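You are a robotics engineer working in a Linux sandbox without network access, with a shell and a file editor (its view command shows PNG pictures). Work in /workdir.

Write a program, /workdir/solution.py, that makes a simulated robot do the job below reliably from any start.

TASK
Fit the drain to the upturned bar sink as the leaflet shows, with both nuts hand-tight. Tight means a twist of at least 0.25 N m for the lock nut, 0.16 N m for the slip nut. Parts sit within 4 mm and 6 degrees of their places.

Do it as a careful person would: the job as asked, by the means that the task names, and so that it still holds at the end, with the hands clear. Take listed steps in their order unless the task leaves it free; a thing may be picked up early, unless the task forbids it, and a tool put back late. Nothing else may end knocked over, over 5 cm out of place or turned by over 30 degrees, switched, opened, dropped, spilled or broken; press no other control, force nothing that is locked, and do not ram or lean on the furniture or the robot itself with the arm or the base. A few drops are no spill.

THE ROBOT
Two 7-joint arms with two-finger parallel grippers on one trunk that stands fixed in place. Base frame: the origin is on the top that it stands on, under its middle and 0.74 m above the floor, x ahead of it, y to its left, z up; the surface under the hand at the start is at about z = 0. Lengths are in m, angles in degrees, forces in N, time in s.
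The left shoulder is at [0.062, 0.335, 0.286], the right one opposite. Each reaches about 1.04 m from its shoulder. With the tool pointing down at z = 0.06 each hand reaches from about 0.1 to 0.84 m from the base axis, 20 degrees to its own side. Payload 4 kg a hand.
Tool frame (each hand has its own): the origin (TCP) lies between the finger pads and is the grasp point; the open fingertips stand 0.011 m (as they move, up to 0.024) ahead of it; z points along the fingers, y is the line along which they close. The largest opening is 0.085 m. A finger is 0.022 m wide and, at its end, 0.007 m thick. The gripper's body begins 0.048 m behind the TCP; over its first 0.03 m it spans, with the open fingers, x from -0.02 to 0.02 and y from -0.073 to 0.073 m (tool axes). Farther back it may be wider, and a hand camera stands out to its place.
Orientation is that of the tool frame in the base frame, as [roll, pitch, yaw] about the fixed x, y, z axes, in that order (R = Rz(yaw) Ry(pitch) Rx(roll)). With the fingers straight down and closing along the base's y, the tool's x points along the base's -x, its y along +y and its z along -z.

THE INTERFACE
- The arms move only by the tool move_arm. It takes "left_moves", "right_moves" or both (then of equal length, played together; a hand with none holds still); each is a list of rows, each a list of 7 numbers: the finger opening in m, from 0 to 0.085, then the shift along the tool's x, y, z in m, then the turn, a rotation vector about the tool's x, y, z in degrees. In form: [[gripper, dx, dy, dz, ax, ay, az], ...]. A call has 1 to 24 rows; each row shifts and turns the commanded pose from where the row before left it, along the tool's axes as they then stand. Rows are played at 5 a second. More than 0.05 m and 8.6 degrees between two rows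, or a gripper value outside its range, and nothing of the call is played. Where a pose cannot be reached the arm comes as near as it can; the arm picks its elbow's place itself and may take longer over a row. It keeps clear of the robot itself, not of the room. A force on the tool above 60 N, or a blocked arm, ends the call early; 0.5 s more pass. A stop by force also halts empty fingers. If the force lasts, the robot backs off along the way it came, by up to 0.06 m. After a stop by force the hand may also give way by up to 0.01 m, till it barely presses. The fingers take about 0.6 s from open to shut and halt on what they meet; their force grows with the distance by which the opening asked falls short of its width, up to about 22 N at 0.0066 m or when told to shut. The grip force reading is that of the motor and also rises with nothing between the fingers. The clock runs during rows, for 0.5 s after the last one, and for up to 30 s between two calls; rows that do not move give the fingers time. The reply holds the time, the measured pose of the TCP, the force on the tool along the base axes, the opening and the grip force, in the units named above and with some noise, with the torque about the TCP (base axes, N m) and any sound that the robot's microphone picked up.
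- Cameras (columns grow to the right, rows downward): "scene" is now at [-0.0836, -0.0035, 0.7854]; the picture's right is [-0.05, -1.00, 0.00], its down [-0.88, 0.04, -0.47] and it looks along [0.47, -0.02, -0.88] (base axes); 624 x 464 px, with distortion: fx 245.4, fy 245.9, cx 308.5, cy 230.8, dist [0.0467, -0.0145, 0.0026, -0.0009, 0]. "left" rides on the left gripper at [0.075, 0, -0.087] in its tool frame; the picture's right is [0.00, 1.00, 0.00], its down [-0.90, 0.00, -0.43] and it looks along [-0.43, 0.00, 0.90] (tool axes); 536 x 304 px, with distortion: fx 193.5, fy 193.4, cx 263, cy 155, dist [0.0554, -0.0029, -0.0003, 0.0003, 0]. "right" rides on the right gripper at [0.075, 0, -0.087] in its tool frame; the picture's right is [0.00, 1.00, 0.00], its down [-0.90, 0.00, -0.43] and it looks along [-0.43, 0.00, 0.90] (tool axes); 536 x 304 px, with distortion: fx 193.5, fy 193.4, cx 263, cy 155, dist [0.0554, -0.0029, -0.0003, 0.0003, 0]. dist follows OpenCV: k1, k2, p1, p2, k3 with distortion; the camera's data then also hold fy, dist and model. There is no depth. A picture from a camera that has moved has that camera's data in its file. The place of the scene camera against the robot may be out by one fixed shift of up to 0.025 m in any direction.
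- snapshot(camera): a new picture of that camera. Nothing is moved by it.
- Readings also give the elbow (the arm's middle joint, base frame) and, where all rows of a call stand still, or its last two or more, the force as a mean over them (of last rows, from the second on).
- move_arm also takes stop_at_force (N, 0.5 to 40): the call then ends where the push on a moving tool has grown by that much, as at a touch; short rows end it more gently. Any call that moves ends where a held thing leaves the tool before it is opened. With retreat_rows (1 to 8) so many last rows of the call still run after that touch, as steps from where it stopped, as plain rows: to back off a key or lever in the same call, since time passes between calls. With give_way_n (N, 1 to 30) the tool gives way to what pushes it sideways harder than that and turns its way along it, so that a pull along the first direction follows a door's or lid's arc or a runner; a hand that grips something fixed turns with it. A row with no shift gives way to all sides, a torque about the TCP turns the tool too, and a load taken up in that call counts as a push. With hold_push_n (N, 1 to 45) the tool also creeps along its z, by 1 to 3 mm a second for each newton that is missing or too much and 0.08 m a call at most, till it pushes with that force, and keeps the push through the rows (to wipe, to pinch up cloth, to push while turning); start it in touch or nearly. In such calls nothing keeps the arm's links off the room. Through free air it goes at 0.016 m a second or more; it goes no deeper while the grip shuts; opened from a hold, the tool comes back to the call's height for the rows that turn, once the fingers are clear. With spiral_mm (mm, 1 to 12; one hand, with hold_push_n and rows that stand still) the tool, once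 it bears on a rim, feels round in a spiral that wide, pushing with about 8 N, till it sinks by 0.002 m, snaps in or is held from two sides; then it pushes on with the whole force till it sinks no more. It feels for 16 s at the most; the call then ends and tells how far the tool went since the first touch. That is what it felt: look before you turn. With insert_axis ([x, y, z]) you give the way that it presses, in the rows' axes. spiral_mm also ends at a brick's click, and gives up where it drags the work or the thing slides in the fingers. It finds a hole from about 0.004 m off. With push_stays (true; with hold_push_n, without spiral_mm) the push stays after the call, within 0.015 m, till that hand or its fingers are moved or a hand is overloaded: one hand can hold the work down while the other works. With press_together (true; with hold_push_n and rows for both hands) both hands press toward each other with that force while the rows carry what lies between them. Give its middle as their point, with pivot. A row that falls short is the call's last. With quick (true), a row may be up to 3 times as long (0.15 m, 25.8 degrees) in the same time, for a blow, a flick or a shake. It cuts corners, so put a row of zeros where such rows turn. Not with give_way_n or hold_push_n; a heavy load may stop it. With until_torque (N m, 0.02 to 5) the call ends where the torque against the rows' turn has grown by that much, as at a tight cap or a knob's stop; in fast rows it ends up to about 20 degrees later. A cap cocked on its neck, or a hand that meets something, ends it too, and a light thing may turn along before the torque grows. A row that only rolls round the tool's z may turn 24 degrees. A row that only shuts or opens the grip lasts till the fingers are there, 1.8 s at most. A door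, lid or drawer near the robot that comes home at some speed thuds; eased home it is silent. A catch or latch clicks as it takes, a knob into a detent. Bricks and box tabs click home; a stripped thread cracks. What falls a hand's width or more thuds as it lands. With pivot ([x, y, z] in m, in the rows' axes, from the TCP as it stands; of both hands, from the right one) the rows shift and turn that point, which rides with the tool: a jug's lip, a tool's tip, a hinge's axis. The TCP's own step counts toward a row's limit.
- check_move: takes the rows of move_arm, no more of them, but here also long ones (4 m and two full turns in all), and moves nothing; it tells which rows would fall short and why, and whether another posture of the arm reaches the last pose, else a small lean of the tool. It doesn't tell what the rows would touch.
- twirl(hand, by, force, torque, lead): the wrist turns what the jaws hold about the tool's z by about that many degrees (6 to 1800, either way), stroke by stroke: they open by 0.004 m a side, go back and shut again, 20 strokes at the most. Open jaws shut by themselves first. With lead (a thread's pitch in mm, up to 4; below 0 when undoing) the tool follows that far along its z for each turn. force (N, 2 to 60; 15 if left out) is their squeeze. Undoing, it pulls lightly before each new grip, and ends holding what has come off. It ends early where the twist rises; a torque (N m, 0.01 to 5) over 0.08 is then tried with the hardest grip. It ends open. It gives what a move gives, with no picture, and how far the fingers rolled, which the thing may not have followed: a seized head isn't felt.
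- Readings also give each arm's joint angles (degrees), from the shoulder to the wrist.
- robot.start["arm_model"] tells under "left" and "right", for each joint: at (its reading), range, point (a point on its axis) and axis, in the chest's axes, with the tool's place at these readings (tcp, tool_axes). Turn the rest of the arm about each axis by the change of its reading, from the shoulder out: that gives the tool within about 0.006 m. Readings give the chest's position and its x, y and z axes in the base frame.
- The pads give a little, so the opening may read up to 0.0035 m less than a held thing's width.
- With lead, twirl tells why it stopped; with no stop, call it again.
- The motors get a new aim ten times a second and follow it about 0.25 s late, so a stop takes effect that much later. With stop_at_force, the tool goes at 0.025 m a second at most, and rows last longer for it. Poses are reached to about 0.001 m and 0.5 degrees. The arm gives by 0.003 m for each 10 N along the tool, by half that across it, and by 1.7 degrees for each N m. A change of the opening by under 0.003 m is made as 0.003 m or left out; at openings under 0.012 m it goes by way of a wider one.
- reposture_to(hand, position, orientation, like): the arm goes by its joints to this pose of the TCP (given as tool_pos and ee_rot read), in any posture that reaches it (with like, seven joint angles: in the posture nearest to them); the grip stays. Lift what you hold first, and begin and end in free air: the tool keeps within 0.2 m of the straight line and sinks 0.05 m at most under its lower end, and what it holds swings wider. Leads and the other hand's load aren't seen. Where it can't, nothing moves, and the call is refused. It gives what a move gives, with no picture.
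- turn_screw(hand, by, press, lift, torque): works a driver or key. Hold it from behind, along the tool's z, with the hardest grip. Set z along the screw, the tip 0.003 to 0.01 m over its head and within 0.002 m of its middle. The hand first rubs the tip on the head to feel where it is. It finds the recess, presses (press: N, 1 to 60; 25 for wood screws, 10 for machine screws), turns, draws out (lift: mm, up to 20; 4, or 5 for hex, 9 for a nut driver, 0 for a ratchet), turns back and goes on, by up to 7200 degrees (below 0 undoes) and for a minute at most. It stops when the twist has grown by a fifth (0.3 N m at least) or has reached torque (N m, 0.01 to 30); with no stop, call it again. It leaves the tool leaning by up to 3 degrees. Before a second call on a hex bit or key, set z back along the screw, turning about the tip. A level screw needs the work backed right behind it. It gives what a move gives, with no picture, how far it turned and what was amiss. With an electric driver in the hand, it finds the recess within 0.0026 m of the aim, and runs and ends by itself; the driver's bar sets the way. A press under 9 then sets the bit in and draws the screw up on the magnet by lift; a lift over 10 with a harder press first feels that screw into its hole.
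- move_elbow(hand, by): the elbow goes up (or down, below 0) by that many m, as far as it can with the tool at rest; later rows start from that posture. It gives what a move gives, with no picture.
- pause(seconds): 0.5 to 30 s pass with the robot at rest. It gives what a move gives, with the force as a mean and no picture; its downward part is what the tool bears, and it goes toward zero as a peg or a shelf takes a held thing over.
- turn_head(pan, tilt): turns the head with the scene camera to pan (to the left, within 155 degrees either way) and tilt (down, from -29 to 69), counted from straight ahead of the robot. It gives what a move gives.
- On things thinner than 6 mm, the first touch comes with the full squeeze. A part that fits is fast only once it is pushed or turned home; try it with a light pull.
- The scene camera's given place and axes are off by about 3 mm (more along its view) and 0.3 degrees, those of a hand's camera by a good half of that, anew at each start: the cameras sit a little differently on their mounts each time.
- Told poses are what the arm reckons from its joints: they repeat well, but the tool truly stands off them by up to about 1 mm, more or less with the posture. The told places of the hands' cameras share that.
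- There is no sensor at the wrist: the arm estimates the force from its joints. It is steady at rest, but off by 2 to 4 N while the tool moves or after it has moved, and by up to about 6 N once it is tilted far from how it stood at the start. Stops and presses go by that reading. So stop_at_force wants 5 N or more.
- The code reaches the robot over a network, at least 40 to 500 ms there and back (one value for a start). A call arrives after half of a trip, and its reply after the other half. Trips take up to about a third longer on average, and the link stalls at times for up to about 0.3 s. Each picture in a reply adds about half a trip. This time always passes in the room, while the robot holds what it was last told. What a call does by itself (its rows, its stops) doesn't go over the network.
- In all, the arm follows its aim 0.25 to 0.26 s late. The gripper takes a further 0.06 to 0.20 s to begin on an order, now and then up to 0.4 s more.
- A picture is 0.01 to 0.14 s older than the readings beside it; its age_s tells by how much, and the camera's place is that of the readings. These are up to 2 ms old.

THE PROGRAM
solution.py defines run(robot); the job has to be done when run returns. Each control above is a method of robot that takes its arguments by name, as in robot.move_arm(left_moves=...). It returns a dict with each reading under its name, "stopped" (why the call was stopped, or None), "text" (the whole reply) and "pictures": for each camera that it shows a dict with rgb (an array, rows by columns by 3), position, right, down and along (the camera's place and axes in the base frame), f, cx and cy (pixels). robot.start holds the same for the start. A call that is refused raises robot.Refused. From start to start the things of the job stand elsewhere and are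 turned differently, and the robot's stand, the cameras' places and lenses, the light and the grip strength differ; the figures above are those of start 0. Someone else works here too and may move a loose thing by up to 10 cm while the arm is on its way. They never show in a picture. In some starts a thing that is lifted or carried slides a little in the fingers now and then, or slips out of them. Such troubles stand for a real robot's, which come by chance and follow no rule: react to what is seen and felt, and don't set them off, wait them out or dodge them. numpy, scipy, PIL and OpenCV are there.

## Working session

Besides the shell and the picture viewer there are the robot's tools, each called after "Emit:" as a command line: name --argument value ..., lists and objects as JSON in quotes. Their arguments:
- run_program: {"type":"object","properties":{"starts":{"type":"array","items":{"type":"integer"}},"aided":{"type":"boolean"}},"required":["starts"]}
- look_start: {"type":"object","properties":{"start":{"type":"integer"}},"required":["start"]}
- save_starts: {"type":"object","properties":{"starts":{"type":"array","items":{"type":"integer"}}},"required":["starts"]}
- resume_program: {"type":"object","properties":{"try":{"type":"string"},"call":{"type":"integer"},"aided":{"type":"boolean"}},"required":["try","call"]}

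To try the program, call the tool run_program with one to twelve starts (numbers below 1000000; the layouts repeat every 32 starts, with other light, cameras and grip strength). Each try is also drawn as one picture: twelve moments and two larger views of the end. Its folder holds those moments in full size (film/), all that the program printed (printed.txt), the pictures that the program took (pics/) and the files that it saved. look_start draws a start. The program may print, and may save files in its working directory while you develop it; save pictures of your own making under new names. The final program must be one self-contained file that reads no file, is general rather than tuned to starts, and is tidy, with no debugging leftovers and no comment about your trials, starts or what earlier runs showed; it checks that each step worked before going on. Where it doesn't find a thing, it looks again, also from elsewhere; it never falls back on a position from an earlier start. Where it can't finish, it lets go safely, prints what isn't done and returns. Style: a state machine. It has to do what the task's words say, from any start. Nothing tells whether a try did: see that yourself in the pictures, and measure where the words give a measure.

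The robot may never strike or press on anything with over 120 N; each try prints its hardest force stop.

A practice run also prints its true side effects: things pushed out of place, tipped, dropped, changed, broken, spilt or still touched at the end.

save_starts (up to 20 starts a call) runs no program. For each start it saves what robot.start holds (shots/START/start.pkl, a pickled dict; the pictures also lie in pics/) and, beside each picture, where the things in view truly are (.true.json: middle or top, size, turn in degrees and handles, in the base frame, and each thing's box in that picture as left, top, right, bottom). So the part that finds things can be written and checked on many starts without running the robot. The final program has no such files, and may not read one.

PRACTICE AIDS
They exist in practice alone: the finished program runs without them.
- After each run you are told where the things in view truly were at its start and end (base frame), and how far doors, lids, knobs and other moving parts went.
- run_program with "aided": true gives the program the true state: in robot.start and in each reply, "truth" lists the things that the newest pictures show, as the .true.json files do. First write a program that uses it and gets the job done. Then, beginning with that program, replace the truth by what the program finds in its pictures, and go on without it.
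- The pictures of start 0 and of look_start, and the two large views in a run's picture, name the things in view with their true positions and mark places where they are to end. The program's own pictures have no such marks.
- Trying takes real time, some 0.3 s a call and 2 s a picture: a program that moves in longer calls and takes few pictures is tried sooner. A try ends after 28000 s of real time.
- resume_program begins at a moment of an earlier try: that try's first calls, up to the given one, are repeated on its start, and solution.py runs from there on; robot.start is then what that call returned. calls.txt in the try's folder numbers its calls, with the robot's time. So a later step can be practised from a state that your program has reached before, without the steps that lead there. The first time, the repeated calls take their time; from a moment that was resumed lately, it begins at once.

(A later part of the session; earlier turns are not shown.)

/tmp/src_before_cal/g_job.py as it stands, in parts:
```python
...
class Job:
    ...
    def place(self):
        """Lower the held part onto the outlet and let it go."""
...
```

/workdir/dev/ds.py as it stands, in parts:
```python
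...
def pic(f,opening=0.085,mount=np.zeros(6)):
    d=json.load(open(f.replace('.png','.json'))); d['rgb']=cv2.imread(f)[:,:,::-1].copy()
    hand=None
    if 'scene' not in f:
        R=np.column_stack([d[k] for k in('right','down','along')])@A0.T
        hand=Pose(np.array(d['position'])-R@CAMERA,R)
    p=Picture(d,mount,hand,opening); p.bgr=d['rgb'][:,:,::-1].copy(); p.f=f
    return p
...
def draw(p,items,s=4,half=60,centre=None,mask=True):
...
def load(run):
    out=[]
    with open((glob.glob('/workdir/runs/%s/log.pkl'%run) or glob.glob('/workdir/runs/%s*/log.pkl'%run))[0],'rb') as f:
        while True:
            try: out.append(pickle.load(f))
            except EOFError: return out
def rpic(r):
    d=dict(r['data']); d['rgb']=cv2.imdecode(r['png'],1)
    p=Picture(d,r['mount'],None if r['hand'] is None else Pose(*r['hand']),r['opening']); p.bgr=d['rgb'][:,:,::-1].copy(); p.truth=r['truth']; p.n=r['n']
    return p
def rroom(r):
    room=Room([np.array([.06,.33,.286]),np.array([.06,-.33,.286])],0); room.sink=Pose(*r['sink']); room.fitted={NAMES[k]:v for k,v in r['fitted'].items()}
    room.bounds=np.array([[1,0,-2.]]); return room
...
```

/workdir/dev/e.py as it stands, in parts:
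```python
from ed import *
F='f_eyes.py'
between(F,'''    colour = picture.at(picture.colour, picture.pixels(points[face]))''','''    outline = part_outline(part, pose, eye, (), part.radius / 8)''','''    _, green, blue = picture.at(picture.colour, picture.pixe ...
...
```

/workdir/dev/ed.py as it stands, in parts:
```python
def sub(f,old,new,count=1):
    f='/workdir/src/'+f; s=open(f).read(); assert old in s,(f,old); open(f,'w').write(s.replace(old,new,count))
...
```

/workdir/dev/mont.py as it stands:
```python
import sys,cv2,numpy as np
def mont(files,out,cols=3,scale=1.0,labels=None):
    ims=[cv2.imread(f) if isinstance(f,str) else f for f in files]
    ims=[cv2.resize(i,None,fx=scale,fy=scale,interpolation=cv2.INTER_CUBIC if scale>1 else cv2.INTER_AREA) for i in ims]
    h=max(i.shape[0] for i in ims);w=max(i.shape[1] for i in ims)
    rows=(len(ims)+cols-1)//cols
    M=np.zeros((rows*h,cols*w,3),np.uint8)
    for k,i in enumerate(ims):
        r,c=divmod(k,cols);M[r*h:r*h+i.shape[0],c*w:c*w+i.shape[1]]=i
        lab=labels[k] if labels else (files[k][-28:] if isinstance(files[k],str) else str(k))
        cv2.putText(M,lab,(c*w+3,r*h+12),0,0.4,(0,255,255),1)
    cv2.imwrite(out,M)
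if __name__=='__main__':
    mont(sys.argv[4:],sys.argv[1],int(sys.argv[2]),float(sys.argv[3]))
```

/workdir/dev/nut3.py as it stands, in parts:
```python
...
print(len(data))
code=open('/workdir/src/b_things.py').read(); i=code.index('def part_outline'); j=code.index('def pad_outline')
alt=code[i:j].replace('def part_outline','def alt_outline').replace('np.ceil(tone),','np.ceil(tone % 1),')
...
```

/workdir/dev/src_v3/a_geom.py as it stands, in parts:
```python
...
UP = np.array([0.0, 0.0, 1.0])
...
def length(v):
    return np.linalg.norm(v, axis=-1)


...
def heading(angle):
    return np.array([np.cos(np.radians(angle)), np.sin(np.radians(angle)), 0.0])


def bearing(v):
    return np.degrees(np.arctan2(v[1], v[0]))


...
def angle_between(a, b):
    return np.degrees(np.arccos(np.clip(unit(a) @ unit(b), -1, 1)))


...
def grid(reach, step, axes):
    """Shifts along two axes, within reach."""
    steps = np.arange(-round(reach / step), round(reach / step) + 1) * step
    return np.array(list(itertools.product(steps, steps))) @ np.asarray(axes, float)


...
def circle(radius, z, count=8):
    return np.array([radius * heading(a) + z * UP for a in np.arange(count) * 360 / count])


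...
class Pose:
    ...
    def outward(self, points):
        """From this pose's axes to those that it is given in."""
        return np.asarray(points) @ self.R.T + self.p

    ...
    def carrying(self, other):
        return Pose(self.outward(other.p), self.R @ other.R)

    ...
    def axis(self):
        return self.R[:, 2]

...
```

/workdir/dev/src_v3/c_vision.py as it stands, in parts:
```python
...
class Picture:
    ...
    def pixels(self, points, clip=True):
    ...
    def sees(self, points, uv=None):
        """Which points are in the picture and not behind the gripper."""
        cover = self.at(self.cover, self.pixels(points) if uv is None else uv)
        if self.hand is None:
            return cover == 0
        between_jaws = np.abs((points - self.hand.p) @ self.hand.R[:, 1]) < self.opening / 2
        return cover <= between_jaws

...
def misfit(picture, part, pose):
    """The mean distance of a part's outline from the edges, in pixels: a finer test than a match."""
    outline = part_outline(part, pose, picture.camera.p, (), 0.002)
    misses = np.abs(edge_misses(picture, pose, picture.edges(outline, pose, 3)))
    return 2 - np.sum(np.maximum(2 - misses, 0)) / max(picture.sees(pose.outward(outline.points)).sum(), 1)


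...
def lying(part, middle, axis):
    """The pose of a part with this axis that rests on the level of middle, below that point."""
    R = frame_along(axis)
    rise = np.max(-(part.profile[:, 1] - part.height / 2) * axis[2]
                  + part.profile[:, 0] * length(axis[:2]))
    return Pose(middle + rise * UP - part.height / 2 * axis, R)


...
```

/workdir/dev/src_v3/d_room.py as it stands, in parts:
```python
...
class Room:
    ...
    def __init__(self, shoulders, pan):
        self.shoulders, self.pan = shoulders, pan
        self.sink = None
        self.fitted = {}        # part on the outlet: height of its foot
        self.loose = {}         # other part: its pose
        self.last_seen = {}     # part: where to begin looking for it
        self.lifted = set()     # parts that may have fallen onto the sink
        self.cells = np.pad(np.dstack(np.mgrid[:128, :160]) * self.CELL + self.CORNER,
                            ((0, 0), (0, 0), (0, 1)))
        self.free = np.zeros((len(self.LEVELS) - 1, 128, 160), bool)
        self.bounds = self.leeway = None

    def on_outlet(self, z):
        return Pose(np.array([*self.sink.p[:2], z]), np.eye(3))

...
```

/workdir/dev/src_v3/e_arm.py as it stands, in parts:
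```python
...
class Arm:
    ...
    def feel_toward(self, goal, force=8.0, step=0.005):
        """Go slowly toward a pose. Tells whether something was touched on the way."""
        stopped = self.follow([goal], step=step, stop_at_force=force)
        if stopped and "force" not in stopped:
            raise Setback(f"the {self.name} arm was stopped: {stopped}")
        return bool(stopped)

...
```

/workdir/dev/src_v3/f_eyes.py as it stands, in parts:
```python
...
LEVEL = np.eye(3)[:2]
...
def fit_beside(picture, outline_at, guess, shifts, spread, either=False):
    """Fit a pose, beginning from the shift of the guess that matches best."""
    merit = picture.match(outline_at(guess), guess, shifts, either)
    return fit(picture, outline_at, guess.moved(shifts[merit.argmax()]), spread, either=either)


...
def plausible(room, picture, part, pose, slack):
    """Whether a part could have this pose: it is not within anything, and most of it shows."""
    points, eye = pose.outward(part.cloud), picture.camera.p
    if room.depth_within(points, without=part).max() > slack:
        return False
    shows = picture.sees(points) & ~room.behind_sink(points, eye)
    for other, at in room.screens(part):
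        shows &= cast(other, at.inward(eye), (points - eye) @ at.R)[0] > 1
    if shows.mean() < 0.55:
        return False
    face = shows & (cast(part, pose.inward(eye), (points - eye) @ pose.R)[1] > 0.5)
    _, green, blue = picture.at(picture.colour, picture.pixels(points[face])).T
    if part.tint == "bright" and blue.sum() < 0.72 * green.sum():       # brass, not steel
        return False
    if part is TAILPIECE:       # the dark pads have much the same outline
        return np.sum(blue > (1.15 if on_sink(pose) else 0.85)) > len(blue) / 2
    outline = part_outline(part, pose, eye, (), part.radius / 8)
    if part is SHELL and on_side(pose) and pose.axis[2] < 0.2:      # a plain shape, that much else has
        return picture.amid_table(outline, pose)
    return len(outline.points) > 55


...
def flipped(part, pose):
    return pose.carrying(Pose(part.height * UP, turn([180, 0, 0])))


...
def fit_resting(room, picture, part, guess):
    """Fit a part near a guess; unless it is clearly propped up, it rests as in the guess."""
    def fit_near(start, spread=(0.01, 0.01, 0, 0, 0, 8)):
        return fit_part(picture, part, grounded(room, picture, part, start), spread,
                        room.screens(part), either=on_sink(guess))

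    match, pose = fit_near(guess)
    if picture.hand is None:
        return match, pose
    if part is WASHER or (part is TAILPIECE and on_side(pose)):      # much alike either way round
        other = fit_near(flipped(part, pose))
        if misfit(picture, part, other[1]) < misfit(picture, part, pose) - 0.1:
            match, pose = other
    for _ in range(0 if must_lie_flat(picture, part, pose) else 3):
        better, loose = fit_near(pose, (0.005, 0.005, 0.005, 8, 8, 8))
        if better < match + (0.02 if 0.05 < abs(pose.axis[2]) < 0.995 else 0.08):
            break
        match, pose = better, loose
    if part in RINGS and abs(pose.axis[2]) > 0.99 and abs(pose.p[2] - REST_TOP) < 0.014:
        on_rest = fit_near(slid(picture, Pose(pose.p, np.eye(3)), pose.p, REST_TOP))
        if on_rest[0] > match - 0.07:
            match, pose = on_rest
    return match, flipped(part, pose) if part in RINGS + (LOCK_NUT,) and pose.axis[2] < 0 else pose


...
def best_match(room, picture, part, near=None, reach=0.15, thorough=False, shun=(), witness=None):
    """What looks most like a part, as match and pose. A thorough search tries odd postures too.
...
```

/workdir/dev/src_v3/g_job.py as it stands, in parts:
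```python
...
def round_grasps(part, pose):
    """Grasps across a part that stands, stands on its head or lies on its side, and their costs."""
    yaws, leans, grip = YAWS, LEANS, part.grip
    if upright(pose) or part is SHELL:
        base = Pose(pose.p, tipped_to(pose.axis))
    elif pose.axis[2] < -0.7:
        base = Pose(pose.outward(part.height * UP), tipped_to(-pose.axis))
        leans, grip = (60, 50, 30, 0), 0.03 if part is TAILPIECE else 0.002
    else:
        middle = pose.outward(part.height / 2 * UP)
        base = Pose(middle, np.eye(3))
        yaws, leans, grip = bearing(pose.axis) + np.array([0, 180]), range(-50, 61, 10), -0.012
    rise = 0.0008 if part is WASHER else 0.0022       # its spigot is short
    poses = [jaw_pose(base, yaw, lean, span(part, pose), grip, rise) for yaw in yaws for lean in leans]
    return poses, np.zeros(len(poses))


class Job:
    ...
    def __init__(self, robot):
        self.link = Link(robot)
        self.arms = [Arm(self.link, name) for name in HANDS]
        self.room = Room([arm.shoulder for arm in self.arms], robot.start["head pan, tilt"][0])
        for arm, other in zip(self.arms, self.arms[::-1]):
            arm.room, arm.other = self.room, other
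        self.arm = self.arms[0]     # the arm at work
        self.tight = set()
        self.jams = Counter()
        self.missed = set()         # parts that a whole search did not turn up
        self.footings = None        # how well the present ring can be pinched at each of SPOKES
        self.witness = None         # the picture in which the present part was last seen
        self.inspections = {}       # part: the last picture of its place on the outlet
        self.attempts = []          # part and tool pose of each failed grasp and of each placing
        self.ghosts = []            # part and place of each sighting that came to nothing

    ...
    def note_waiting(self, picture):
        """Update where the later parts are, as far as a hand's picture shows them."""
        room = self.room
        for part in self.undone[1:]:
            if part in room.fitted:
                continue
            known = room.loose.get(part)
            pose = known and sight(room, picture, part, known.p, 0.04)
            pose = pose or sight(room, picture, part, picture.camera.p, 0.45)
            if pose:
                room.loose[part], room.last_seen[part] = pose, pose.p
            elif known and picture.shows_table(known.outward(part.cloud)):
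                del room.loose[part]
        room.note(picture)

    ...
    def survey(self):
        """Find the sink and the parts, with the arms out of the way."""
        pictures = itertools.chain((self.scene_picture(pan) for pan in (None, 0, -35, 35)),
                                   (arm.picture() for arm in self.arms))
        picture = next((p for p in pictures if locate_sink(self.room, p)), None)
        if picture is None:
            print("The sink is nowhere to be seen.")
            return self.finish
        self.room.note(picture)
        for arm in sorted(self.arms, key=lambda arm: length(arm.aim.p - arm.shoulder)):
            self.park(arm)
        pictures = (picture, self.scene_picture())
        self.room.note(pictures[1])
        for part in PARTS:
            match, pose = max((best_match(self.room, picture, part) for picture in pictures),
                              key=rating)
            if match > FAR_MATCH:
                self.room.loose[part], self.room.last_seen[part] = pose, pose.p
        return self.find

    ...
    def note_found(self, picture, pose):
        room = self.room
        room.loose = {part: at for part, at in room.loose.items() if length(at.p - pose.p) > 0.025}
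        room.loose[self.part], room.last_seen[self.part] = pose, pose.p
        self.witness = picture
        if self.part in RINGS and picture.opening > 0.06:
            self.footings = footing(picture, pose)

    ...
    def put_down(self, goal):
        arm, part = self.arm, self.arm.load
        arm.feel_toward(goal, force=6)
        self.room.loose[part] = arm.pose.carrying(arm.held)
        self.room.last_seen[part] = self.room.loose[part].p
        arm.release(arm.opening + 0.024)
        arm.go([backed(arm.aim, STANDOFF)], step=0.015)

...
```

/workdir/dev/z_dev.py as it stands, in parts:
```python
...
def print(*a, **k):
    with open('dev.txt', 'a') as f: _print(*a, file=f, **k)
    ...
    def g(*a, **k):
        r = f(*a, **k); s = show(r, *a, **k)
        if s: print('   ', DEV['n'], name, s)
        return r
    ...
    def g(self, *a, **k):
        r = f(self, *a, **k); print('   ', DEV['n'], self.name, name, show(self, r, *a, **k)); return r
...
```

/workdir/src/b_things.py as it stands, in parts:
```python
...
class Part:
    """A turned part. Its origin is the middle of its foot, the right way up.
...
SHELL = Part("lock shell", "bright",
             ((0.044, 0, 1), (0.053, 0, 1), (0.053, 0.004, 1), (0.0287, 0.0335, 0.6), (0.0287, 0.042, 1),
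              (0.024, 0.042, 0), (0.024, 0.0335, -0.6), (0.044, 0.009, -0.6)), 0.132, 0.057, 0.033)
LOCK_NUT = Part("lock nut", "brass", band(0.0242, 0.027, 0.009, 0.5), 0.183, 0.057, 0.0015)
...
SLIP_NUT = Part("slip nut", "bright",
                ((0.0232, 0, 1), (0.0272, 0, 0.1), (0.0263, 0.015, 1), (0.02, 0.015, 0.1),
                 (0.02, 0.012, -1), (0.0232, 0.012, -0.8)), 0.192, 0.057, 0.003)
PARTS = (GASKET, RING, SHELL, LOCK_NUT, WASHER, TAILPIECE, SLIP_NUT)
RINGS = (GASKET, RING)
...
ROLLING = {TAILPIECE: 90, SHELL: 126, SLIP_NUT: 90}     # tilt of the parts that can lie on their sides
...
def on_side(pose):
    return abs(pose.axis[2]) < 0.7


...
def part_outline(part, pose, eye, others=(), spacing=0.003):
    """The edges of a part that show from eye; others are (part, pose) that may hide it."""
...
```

View /tmp/g.png

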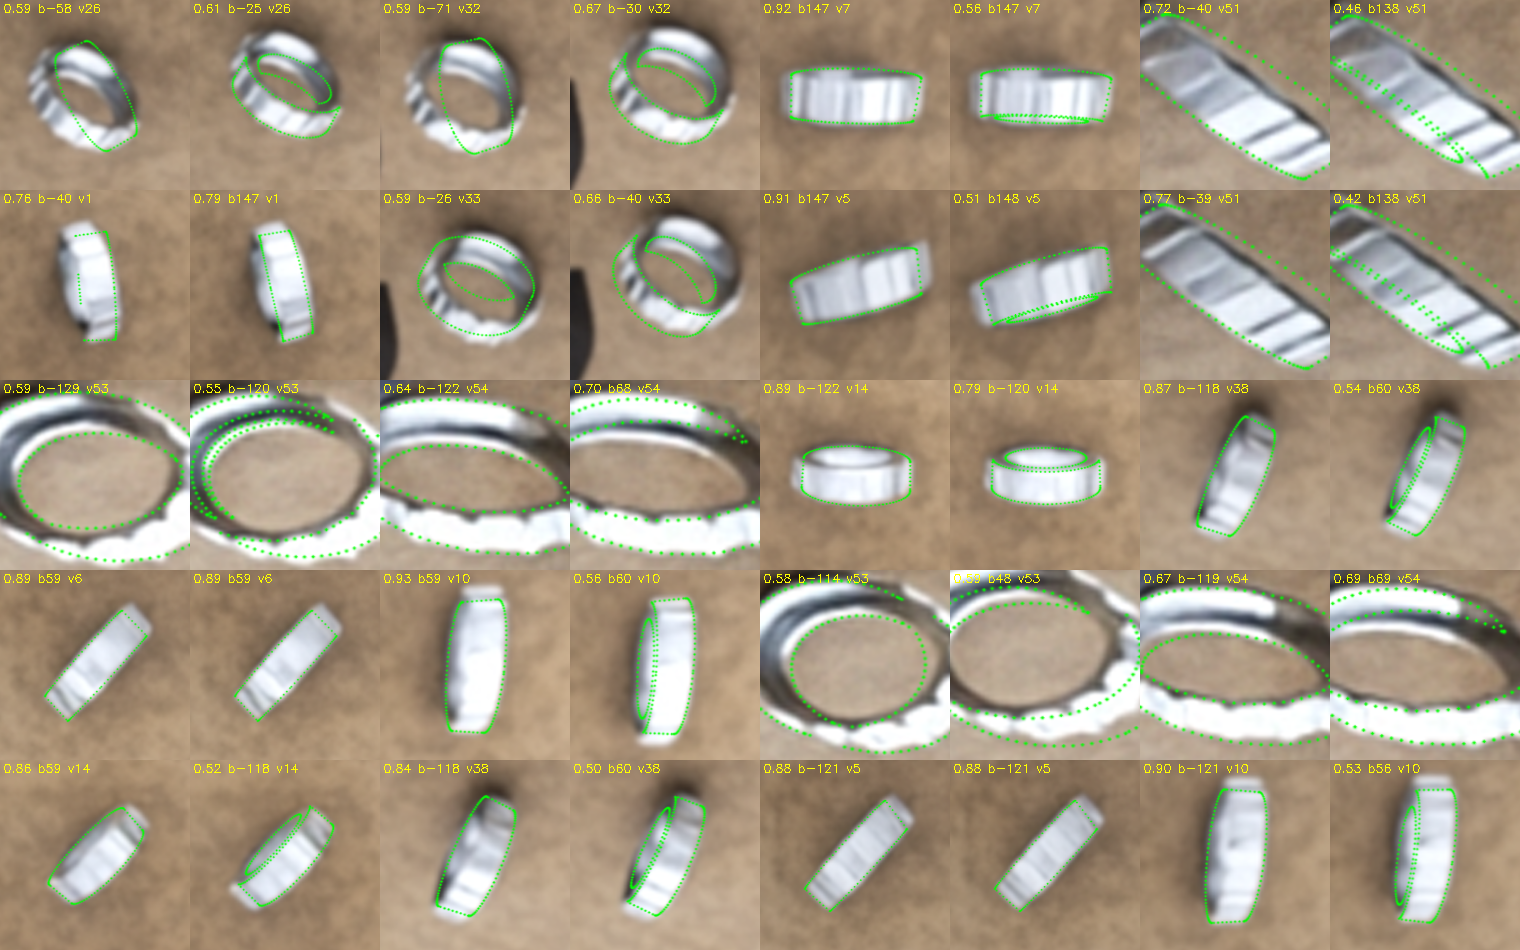

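```bash
cd /workdir/dev; cat > nut4.py <<'E'
from ds import *
S=pickle.load(open('/tmp/nutset.pkl','rb'))
data=[(rpic(r),np.array(r['truth']['slip nut']['centre'])*[1,1,0],150) for r in S if 60<r['truth']['slip nut']['tilt']<150]
c=np.array([.025,-.175,0])
for f in sorted(glob.glob('/workdir/runs/108_start132/pics/*t.png')):
    if int(f.split('/')[-1].split('_')[0])<899: continue
    p=pic(f)
    if p.sees(c+circle(0.03,0.03)).all() and length(p.camera.p-c)<0.45: data.append((p,c,60))
ims=[];labels=[]
for R in (0.028,0.0287):
  part=Part('slip nut','bright',((0.0232,0,1),(.0272,0,.1),(R,.0005,.1),(R,.0145,.1),(.0263,.015,1),(.02,.015,.1),(.02,.012,-.8),(.0232,.012,-.8)),.192,.057,.003)
  out=[]
  for p,c,b in data:
    res=[max([fit_beside(p,lambda q: part_outline(part,q,p.camera.p,(),0.002),lying(part,c,heading(a+d)),grid(0.006,0.0015,LEVEL),(0.005,0.005,0,0,0,8)) for d in (-10,0,10)],key=rating) for a in (b,b+180)]
    out.append('v%d d%.2f %.2f/%.2f mf %.2f/%.2f'%(angle_between((p.camera.p-c)*1,UP),length(p.camera.p-c),res[0][0],res[1][0],misfit(p,part,res[0][1]),misfit(p,part,res[1][1])))
    if R>0.0285:
      for m,pose in res:
        ims.append(draw(p,[(part_outline(part,pose,p.camera.p,(),0.002),pose)],4,max(14,int(np.ptp(p.pixels(pose.outward(part.cloud)),axis=0).max()*0.7)),mask=False)); ims[-1]=cv2.resize(ims[-1],(190,190))
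        labels.append('%.2f b%d'%(m,bearing(pose.axis)))
  print(R,*out,sep='\n')
mont(ims,'/tmp/g.png',8,1,labels)
E
time python3 nut4.py
```

```text
0.028
v26 d0.29 0.73/0.67 mf 1.38/1.27
v32 d0.31 0.67/0.68 mf 1.11/1.22
v7 d0.33 0.94/0.94 mf 0.54/0.55
v51 d0.43 0.82/0.85 mf 1.10/1.02
v1 d0.29 0.80/0.82 mf 1.11/1.17
v33 d0.31 0.60/0.65 mf 1.08/1.19
v5 d0.33 0.94/0.95 mf 0.68/0.68
v51 d0.43 0.80/0.80 mf 1.12/1.12
v53 d0.45 0.54/0.62 mf 1.32/1.05
v54 d0.45 0.61/0.70 mf 1.22/0.98
v14 d0.29 0.91/0.93 mf 0.64/0.64
v38 d0.33 0.91/0.92 mf 0.59/0.53
v6 d0.26 0.94/0.95 mf 0.39/0.38
v10 d0.33 0.93/0.93 mf 0.63/0.51
v53 d0.45 0.51/0.60 mf 1.26/1.14
v54 d0.45 0.56/0.66 mf 1.24/1.01
v14 d0.29 0.93/0.92 mf 0.33/0.38
v38 d0.33 0.89/0.91 mf 0.56/0.51
v5 d0.26 0.94/0.95 mf 0.42/0.38
v10 d0.33 0.93/0.94 mf 0.66/0.54
0.0287
v26 d0.29 0.77/0.73 mf 1.27/1.20
v32 d0.31 0.74/0.74 mf 1.04/1.00
v7 d0.33 0.95/0.95 mf 0.55/0.60
v51 d0.43 0.83/0.82 mf 1.01/0.96
v1 d0.29 0.84/0.84 mf 1.13/1.14
v33 d0.31 0.70/0.70 mf 1.11/1.01
v5 d0.33 0.96/0.96 mf 0.59/0.62
v51 d0.43 0.79/0.80 mf 1.03/0.92
v53 d0.45 0.54/0.62 mf 1.28/1.23
v54 d0.45 0.55/0.72 mf 1.03/1.06
v14 d0.29 0.94/0.94 mf 0.67/0.61
v38 d0.33 0.92/0.93 mf 0.59/0.55
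v6 d0.26 0.94/0.95 mf 0.29/0.29
v10 d0.33 0.95/0.94 mf 0.37/0.46
v53 d0.45 0.51/0.64 mf 1.21/1.28
v54 d0.45 0.54/0.68 mf 1.02/1.06
v14 d0.29 0.93/0.94 mf 0.33/0.31
v38 d0.33 0.92/0.92 mf 0.55/0.55
v5 d0.26 0.95/0.95 mf 0.32/0.31
v10 d0.33 0.96/0.95 mf 0.48/0.66
real	0m4.648s
user	0m4.756s
sys	0m0.128s
```

View /tmp/g.png

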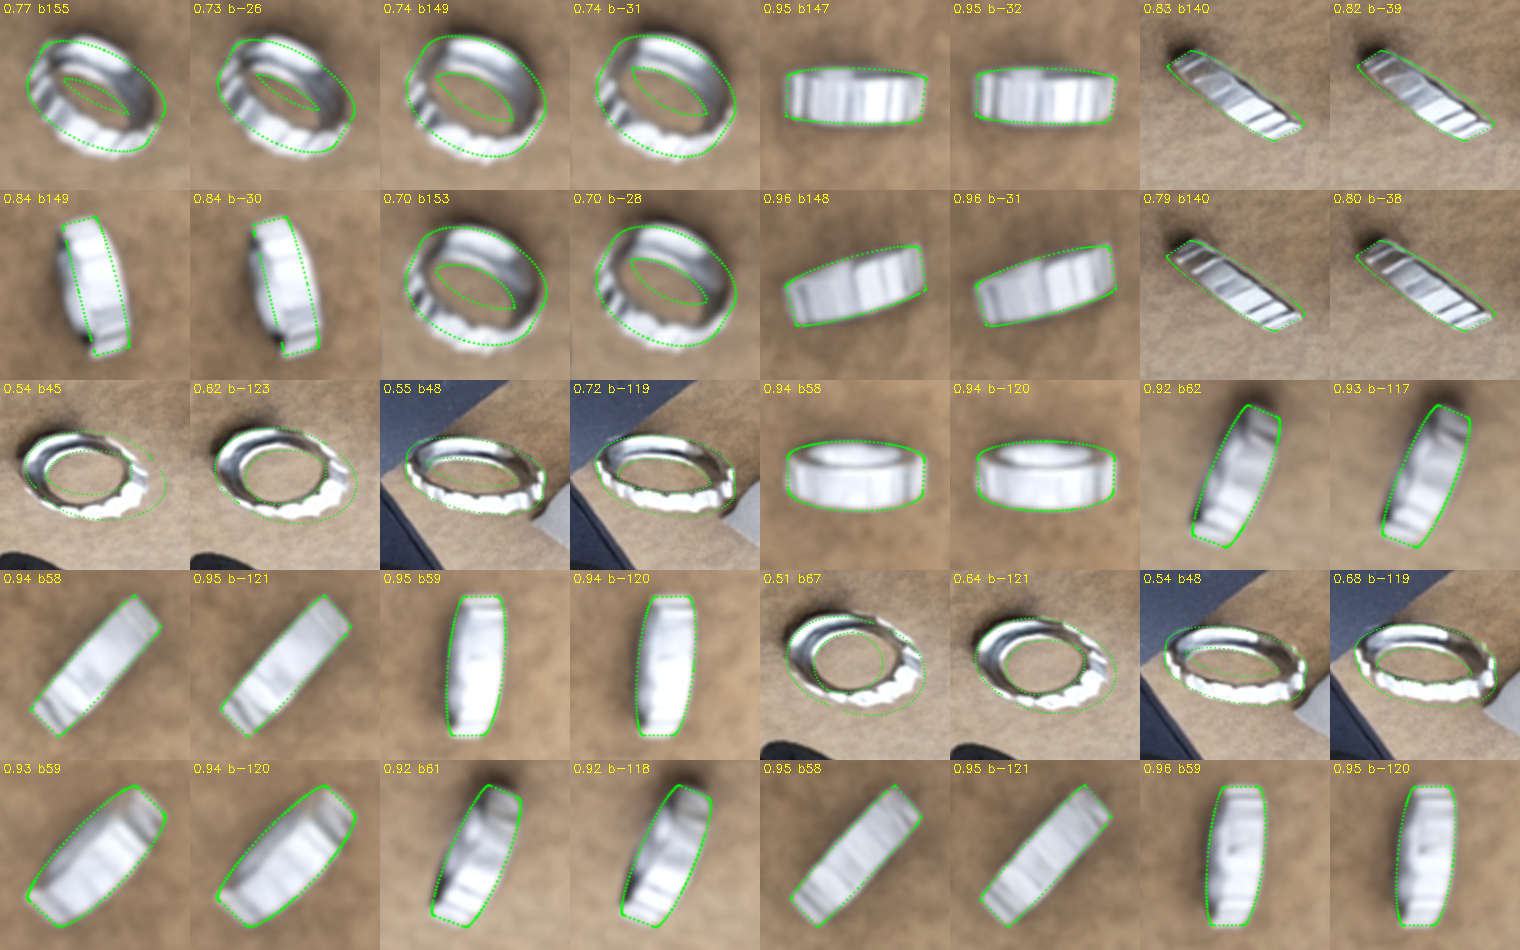

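```bash
cd /workdir/dev; python3 - <<'E'
from ed import *
sub('b_things.py','''((0.0232, 0, 1), (0.0272, 0, 0.1), (0.0263, 0.015, 1), (0.02, 0.015, 0.1),
                 (0.02, 0.012, -1), (0.0232, 0.012, -0.8)), 0.192, 0.057, 0.003)''','''((0.0232, 0, 1), (0.0272, 0, 0.1), (0.0287, 0.0005, 0.1), (0.0287, 0.0145, 0.1),
                 (0.0263, 0.015, 1), (0.02, 0.015, 0.1), (0.02, 0.012, -0.8), (0.0232, 0.012, -0.8)),
                0.192, 0.057, 0.003)''')
sub('d_room.py','''        self.lifted = set() ''','''        self.facing = {}        # part: its axis when it was last seen or put down
        self.lifted = set() ''')
sub('f_eyes.py','''    if part is SHELL and on_side(pose) and pose.axis[2] < 0.2:      # a plain shape, that much else has
''','''    if part in ROLLING and on_side(pose) and pose.axis[2] < 0.2:    # a plain shape, that much else has
''')
sub('f_eyes.py','''    return match, flipped(part, pose) if part in RINGS + (LOCK_NUT,) and pose.axis[2] < 0 else pose
''','''    if part is SLIP_NUT and abs(pose.axis[2]) < 0.3:        # on its edge, it hardly shows which way it faces
        backward = pose.axis @ room.facing.get(part, pose.axis) < 0
    else:
        backward = part in RINGS + (LOCK_NUT,) and pose.axis[2] < 0
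    return match, flipped(part, pose) if backward else pose
''')
sub('g_job.py','''        yaws, leans, grip = bearing(pose.axis) + np.array([0, 180]), range(-50, 61, 10), -0.012
''','''        yaws, grip = bearing(pose.axis) + np.array([0, 180]), -0.012
        leans = range(0, 51, 10) if part is SLIP_NUT else range(-50, 61, 10)    # it shows best from above
''')
sub('g_job.py','''                room.loose[part], room.last_seen[part] = pose, pose.p
''','''                room.place(part, pose)
''')
sub('g_job.py','''                self.room.loose[part], self.room.last_seen[part] = pose, pose.p
''','''                self.room.place(part, pose)
''')
sub('g_job.py','''        room.loose[self.part], room.last_seen[self.part] = pose, pose.p
''','''        room.place(self.part, pose)
''')
sub('g_job.py','''        self.room.loose[part] = arm.pose.carrying(arm.held)
        self.room.last_seen[part] = self.room.loose[part].p
''','''        self.room.place(arm.load, arm.pose.carrying(arm.held))
''')
sub('g_job.py','''        arm, part = self.arm, self.arm.load
        arm.feel_toward(goal, force=6)''','''        arm = self.arm
        arm.feel_toward(goal, force=6)''')
sub('d_room.py','''    def on_outlet(self, z):''','''    def place(self, part, pose):
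        self.loose[part], self.last_seen[part], self.facing[part] = pose, pose.p, pose.axis

    def on_outlet(self, z):''')
E
cat > nut5.py <<'E'
from ds import *
from multiprocessing import Pool
S=pickle.load(open('/tmp/nutset.pkl','rb'))
odd=[r for r in S if r['truth']['slip nut']['tilt']>5]; up=[r for r in S if r['truth']['slip nut']['tilt']<=5][::14]
def one(r):
    t=r['truth']['slip nut']; p=rpic(r); room=rroom(r); room.lifted=set(PARTS); c=np.array(t['centre'])
    m,pose=best_match(room,p,SLIP_NUT,c,0.15,True)
    return '%d>%s %.2f e%s'%(t['tilt'],pose and round(angle_between(pose.axis,UP)),m,pose and round(1000*length(pose.outward(.0075*UP)-c)))
def two(f):
    from g132 import room
    p=pic(f); n=int(f.split('/')[-1].split('_')[0]); near=np.array([.2,-.3,0]) if n<780 else np.array([.02,-.15,0])
    if not p.sees(near+circle(.03,.02)).all() or length(p.camera.p-near)>0.4: return ''
    m,pose=best_match(room,p,SLIP_NUT,near,0.15,True)
    return '%d:%s %.2f |'%(n,pose and round(angle_between(pose.axis,UP)),m)
if __name__=='__main__':
    with Pool(2) as P:
        print(*P.map(one,odd,1),sep=' | '); print(*P.map(one,up,1),sep=' | ')
        F=sorted((f for f in glob.glob('/workdir/runs/108_start132/pics/*t.png') if 480<int(f.split('/')[-1].split('_')[0])<1300),key=lambda f:int(f.split('/')[-1].split('_')[0]))
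        print(*[x for x in P.map(two,F,1) if x])
E
time OMP_NUM_THREADS=1 python3 nut5.py
```

```text
180>180 0.91 e1 | 180>180 0.92 e2 | 180>180 0.90 e1 | 180>180 0.94 e1 | 180>180 0.92 e1 | 180>180 0.91 e2 | 180>180 0.88 e1 | 180>180 0.91 e1 | 180>180 0.94 e1 | 180>180 0.89 e1 | 180>180 0.82 e2 | 180>180 0.93 e2 | 180>180 0.89 e1 | 180>180 0.94 e2 | 180>180 0.91 e1 | 180>180 0.90 e1 | 180>180 0.95 e1 | 180>180 0.94 e1 | 180>180 0.91 e1 | 180>180 0.90 e1 | 180>180 0.88 e1 | 180>180 0.94 e1 | 180>180 0.94 e1 | 180>180 0.93 e1 | 180>180 0.89 e1 | 180>180 0.94 e1 | 180>180 0.94 e1 | 180>180 0.88 e1 | 180>180 0.77 e1 | 180>180 0.92 e1 | 180>180 0.92 e1 | 180>180 0.90 e1 | 180>180 0.92 e1 | 180>180 0.77 e1 | 101>98 0.85 e0 | 101>96 0.84 e2 | 101>90 0.92 e1 | 101>85 0.89 e2 | 101>80 0.91 e1 | 101>96 0.80 e2 | 101>90 0.93 e1 | 101>86 0.86 e1
0>0 0.96 e1 | 0>0 0.84 e1 | 0>0 0.98 e2 | 0>0 0.75 e1 | 0>0 0.97 e2 | 0>0 0.84 e2 | 0>0 0.90 e2 | 0>0 0.97 e3 | 0>0 0.98 e1 | 0>0 0.71 e3 | 0>0 0.91 e1 | 0>0 0.71 e2 | 0>0 0.98 e1 | 0>0 0.84 e1 | 0>0 0.95 e1 | 0>0 0.97 e1 | 0>0 0.97 e1 | 0>0 0.93 e1 | 0>0 0.96 e2 | 0>0 0.98 e2 | 0>0 0.91 e1 | 0>0 0.97 e1 | 0>0 0.97 e2 | 0>2 0.97 e3 | 0>0 0.96 e2 | 0>0 0.97 e1 | 0>2 0.97 e3 | 0>0 0.95 e2 | 0>0 0.98 e2 | 0>0 0.95 e1
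483:180 0.93 | 487:180 0.92 | 494:180 0.89 | 498:180 0.92 | 503:180 0.77 | 509:180 0.92 | 523:180 0.94 | 540:180 0.90 | 544:180 0.70 | 554:180 0.94 | 560:180 0.92 | 577:180 0.93 | 600:180 0.93 | 611:180 0.92 | 626:180 0.88 | 641:180 0.75 | 671:180 0.93 | 675:180 0.93 | 703:180 0.93 | 715:180 0.92 | 728:180 0.93 | 733:180 0.92 | 747:180 0.93 | 767:180 0.92 | 795:180 0.87 | 803:180 0.93 | 809:180 0.93 | 813:180 0.89 | 824:180 0.93 | 830:180 0.92 | 834:180 0.93 | 838:180 0.90 | 843:180 0.89 | 851:180 0.92 | 855:180 0.90 | 899:90 0.90 | 976:90 0.92 | 986:90 0.93 | 1283:90 0.91 |
real	2m9.496s
user	4m10.421s
sys	0m4.232s
```

```bash
cd /workdir; ls; ls dev; ls src; wc -l src/*; cat dev/build.sh; diff -r src dev/src_v3
```

```text
dev
pics
runs
shots
solution.py
src
start0
bare.py
bare2.py
bbrass.py
bench.py
bheld.py
bodd.py
bseat.py
build.sh
bwash.py
cal.py
calpad.py
counter
drops.py
ds.py
e.py
ed.py
ev.sh
fake.py
final_v1.py
final_v2.py
final_v3.py
g116.py
g132.py
lay.py
lay.txt
lib0.py
m.png
mont.py
nut1.py
nut2.py
nut3.py
nut4.py
nut5.py
nutset.py
p.py
plan.py
plan2.py
resume.py
seat3.py
seat4.py
seat5.py
seat6.py
seat7.py
show.sh
showfalse.py
src_v1
src_v2
src_v3
t.py
t2.py
vis.py
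x1.py
x10.py
x11.py
x12.py
x13.py
x14.py
x15.py
x16.py
x17.py
x18.py
x19.py
x2.py
x20.py
x21.py
x22.py
x23.py
x24.py
x25.py
x26.py
x27.py
x28.py
x29.py
x3.py
x30.py
x4.py
x5.py
x6.py
x7.py
x8.py
x9.py
x_truth.py
z_dev.py
a_geom.py
b_things.py
c_vision.py
d_room.py
e_arm.py
f_eyes.py
g_job.py
   129 src/a_geom.py
   217 src/b_things.py
   243 src/c_vision.py
   162 src/d_room.py
   391 src/e_arm.py
   315 src/f_eyes.py
   746 src/g_job.py
  2203 total
#!/bin/bash
# build.sh final | dev [extra files]
cd /workdir
if [ "$1" = final ]; then cat src/[a-z]_*.py > solution.py; else shift; cat src/[a-z]_*.py dev/z_dev.py "$@" > solution.py; fi
python3 -c "import ast;ast.parse(open('solution.py').read())" && wc -l solution.py
diff -r src/b_things.py dev/src_v3/b_things.py
64,66c64,65
<                 ((0.0232, 0, 1), (0.0272, 0, 0.1), (0.0287, 0.0005, 0.1), (0.0287, 0.0145, 0.1),
<                  (0.0263, 0.015, 1), (0.02, 0.015, 0.1), (0.02, 0.012, -0.8), (0.0232, 0.012, -0.8)),
<                 0.192, 0.057, 0.003)
---
>                 ((0.0232, 0, 1), (0.0263, 0, 0), (0.0263, 0.015, 1), (0.02, 0.015, 0),
>                  (0.02, 0.012, 0.5), (0.0232, 0.012, 0)), 0.192, 0.057, 0.003)
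71c70
< ROLLING = {TAILPIECE: 90, SHELL: 126, SLIP_NUT: 90}     # tilt of the parts that can lie on their sides
---
> ROLLING = {TAILPIECE: 90, SHELL: 126}       # tilt of the parts that can lie on their sides
158c157
<     tone = np.abs(tone) if pose.axis[2] < 0.2 else np.maximum(tone, 0)
---
>     tone = np.abs(tone) if pose.axis[2] < 0 else np.maximum(tone, 0)
diff -r src/d_room.py dev/src_v3/d_room.py
52d51
<         self.facing = {}        # part: its axis when it was last seen or put down
58,60d56
< 
<     def place(self, part, pose):
<         self.loose[part], self.last_seen[part], self.facing[part] = pose, pose.p, pose.axis
diff -r src/f_eyes.py dev/src_v3/f_eyes.py
108c108
<     if part in ROLLING and on_side(pose) and pose.axis[2] < 0.2:    # a plain shape, that much else has
---
>     if part is SHELL and on_side(pose) and pose.axis[2] < 0.2:      # a plain shape, that much else has
177,181c177
<     if part is SLIP_NUT and abs(pose.axis[2]) < 0.3:        # on its edge, it hardly shows which way it faces
<         backward = pose.axis @ room.facing.get(part, pose.axis) < 0
<     else:
<         backward = part in RINGS + (LOCK_NUT,) and pose.axis[2] < 0
<     return match, flipped(part, pose) if backward else pose
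---
>     return match, flipped(part, pose) if part in RINGS + (LOCK_NUT,) and pose.axis[2] < 0 else pose
diff -r src/g_job.py dev/src_v3/g_job.py
80,81c80
<         yaws, grip = bearing(pose.axis) + np.array([0, 180]), -0.012
<         leans = range(0, 51, 10) if part is SLIP_NUT else range(-50, 61, 10)    # it shows best from above
---
>         yaws, leans, grip = bearing(pose.axis) + np.array([0, 180]), range(-50, 61, 10), -0.012
230c229
<                 room.place(part, pose)
---
>                 room.loose[part], room.last_seen[part] = pose, pose.p
254c253
<                 self.room.place(part, pose)
---
>                 self.room.loose[part], self.room.last_seen[part] = pose, pose.p
321c320
<         room.place(self.part, pose)
---
>         room.loose[self.part], room.last_seen[self.part] = pose, pose.p
459c458
<         arm = self.arm
---
>         arm, part = self.arm, self.arm.load
461c460,461
<         self.room.place(arm.load, arm.pose.carrying(arm.held))
---
>         self.room.loose[part] = arm.pose.carrying(arm.held)
>         self.room.last_seen[part] = self.room.loose[part].p
```

```bash
cd /workdir; cat dev/nut5.py; cat dev/seat6.py; cat dev/drops.py; cat dev/x30.py; cat dev/show.sh
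```

```text
from ds import *
from multiprocessing import Pool
S=pickle.load(open('/tmp/nutset.pkl','rb'))
odd=[r for r in S if r['truth']['slip nut']['tilt']>5]; up=[r for r in S if r['truth']['slip nut']['tilt']<=5][::14]
def one(r):
    t=r['truth']['slip nut']; p=rpic(r); room=rroom(r); room.lifted=set(PARTS); c=np.array(t['centre'])
    m,pose=best_match(room,p,SLIP_NUT,c,0.15,True)
    return '%d>%s %.2f e%s'%(t['tilt'],pose and round(angle_between(pose.axis,UP)),m,pose and round(1000*length(pose.outward(.0075*UP)-c)))
def two(f):
    from g132 import room
    p=pic(f); n=int(f.split('/')[-1].split('_')[0]); near=np.array([.2,-.3,0]) if n<780 else np.array([.02,-.15,0])
    if not p.sees(near+circle(.03,.02)).all() or length(p.camera.p-near)>0.4: return ''
    m,pose=best_match(room,p,SLIP_NUT,near,0.15,True)
    return '%d:%s %.2f |'%(n,pose and round(angle_between(pose.axis,UP)),m)
if __name__=='__main__':
    with Pool(2) as P:
        print(*P.map(one,odd,1),sep=' | '); print(*P.map(one,up,1),sep=' | ')
        F=sorted((f for f in glob.glob('/workdir/runs/108_start132/pics/*t.png') if 480<int(f.split('/')[-1].split('_')[0])<1300),key=lambda f:int(f.split('/')[-1].split('_')[0]))
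        print(*[x for x in P.map(two,F,1) if x])
from seat5 import *
def one(run):
    out=[]
    try: L=load(run+'/..'[:0]) if False else load(run)
    except Exception: return out
    for r in L:
        if r['state']!='check' or r['hand'] is None or not r['truth'] or r['sink'] is None: continue
        part=checked(run,r)
        nut={SHELL:LOCK_NUT,LOCK_NUT:LOCK_NUT,TAILPIECE:SLIP_NUT,SLIP_NUT:SLIP_NUT}.get(part)
        if nut is None: continue
        below=PARTS[PARTS.index(nut)-1]; tb=r['truth'].get(below.name)
        if not tb or abs(tb['centre'][2]-below.seat-below.height/2)>0.003 or tb['tilt']>5: continue
        t=r['truth'].get(nut.name)
        room=rroom(r); room.fitted.pop(nut,None); room.fitted[below]=below.seat; p=rpic(r)
        if angle_between(p.camera.R[:,2],-UP)<30 or not locate_sink(room,p): continue
        near=bool(t) and length(np.array(t['centre'])[:2]-room.sink.p[:2])<0.03 and 0.22>t['centre'][2]>0.15
        tilt=near and min(t['tilt'],180-t['tilt'])
        t0=time.time(); pose=fit_seated(room,p,nut)
        out.append((nut.name,'absent' if not near else 'square' if tilt<5 else 'cocked','absent' if pose is None else 'square' if seated(room,nut,pose) else 'cocked'))
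    return out
if __name__=='__main__':
    with Pool(os.cpu_count()) as P: R=sum(P.map(one,[r for r in RUNS if int(r[:3])>=23],1),[])
    for k,v in sorted(Counter(R).items()): print(k,v)
import random
RNG = random.Random()
_c2 = Link.call
def dropcall(self, control, **a):
    job = DEV['job']; arm = job.arm if job else None
    key = arm and arm.name + '_moves'
    if control == 'move_arm' and arm.load and DEV['state'] == 'carry' and DROPS.get(arm.load.name, 0) > 0 and key in a and 'stop_at_force' not in a:
        rows = a[key]
        if RNG.random() < len(rows) / 16 or length((arm.pose.p - job.room.sink.p)[:2]) < 0.07:
            k = RNG.randrange(len(rows)); DROPS[arm.load.name] -= 1
            rows = [list(r) for r in rows[:k + 2]]
            for r in rows[k:]: r[0] = min(arm.opening + 0.008, WIDEST)
            _c2(self, control, **{key: rows})
            print('   ## DROP', arm.load.name, 'from', np.round(arm.pose.p, 3)); arm.aim = arm.pose
            return _c2(self, control, **{key: [[0.0] * 7]})
    return _c2(self, control, **a)
Link.call = dropcall
def skip_to(job, part):
    for p in PARTS[:PARTS.index(part)]:
        job.room.fitted[p] = TIGHT_SEAT.get(p, p.seat); job.tight.add(p); job.room.loose.pop(p, None); job.room.lifted.add(p)
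DROPS = {}
def dev_main(job):
    job.survey()
    skip_to(job, SLIP_NUT); job.room.lifted.add(SLIP_NUT)
    for a in job.arms: a.jaws = WIDEST
    state = job.find
    for k in range(STEPS):
        if SLIP_NUT in job.room.fitted or state == job.finish: break
        try: state = state()
        except Setback as e: print(f"Setback: {e}."); state = job.recover
STEPS = 24
#!/bin/bash
# show.sh run [from-line-pattern]
grep -v -E "\['stops so far[^']*'\]" /workdir/runs/$1*/dev.txt | sed -e "s/'stops so far[^']*', //" | awk '/>> check/{c++; if(c>2) next} !/>> check/{c=0} {print}' | cut -c1-${W:-170}
```

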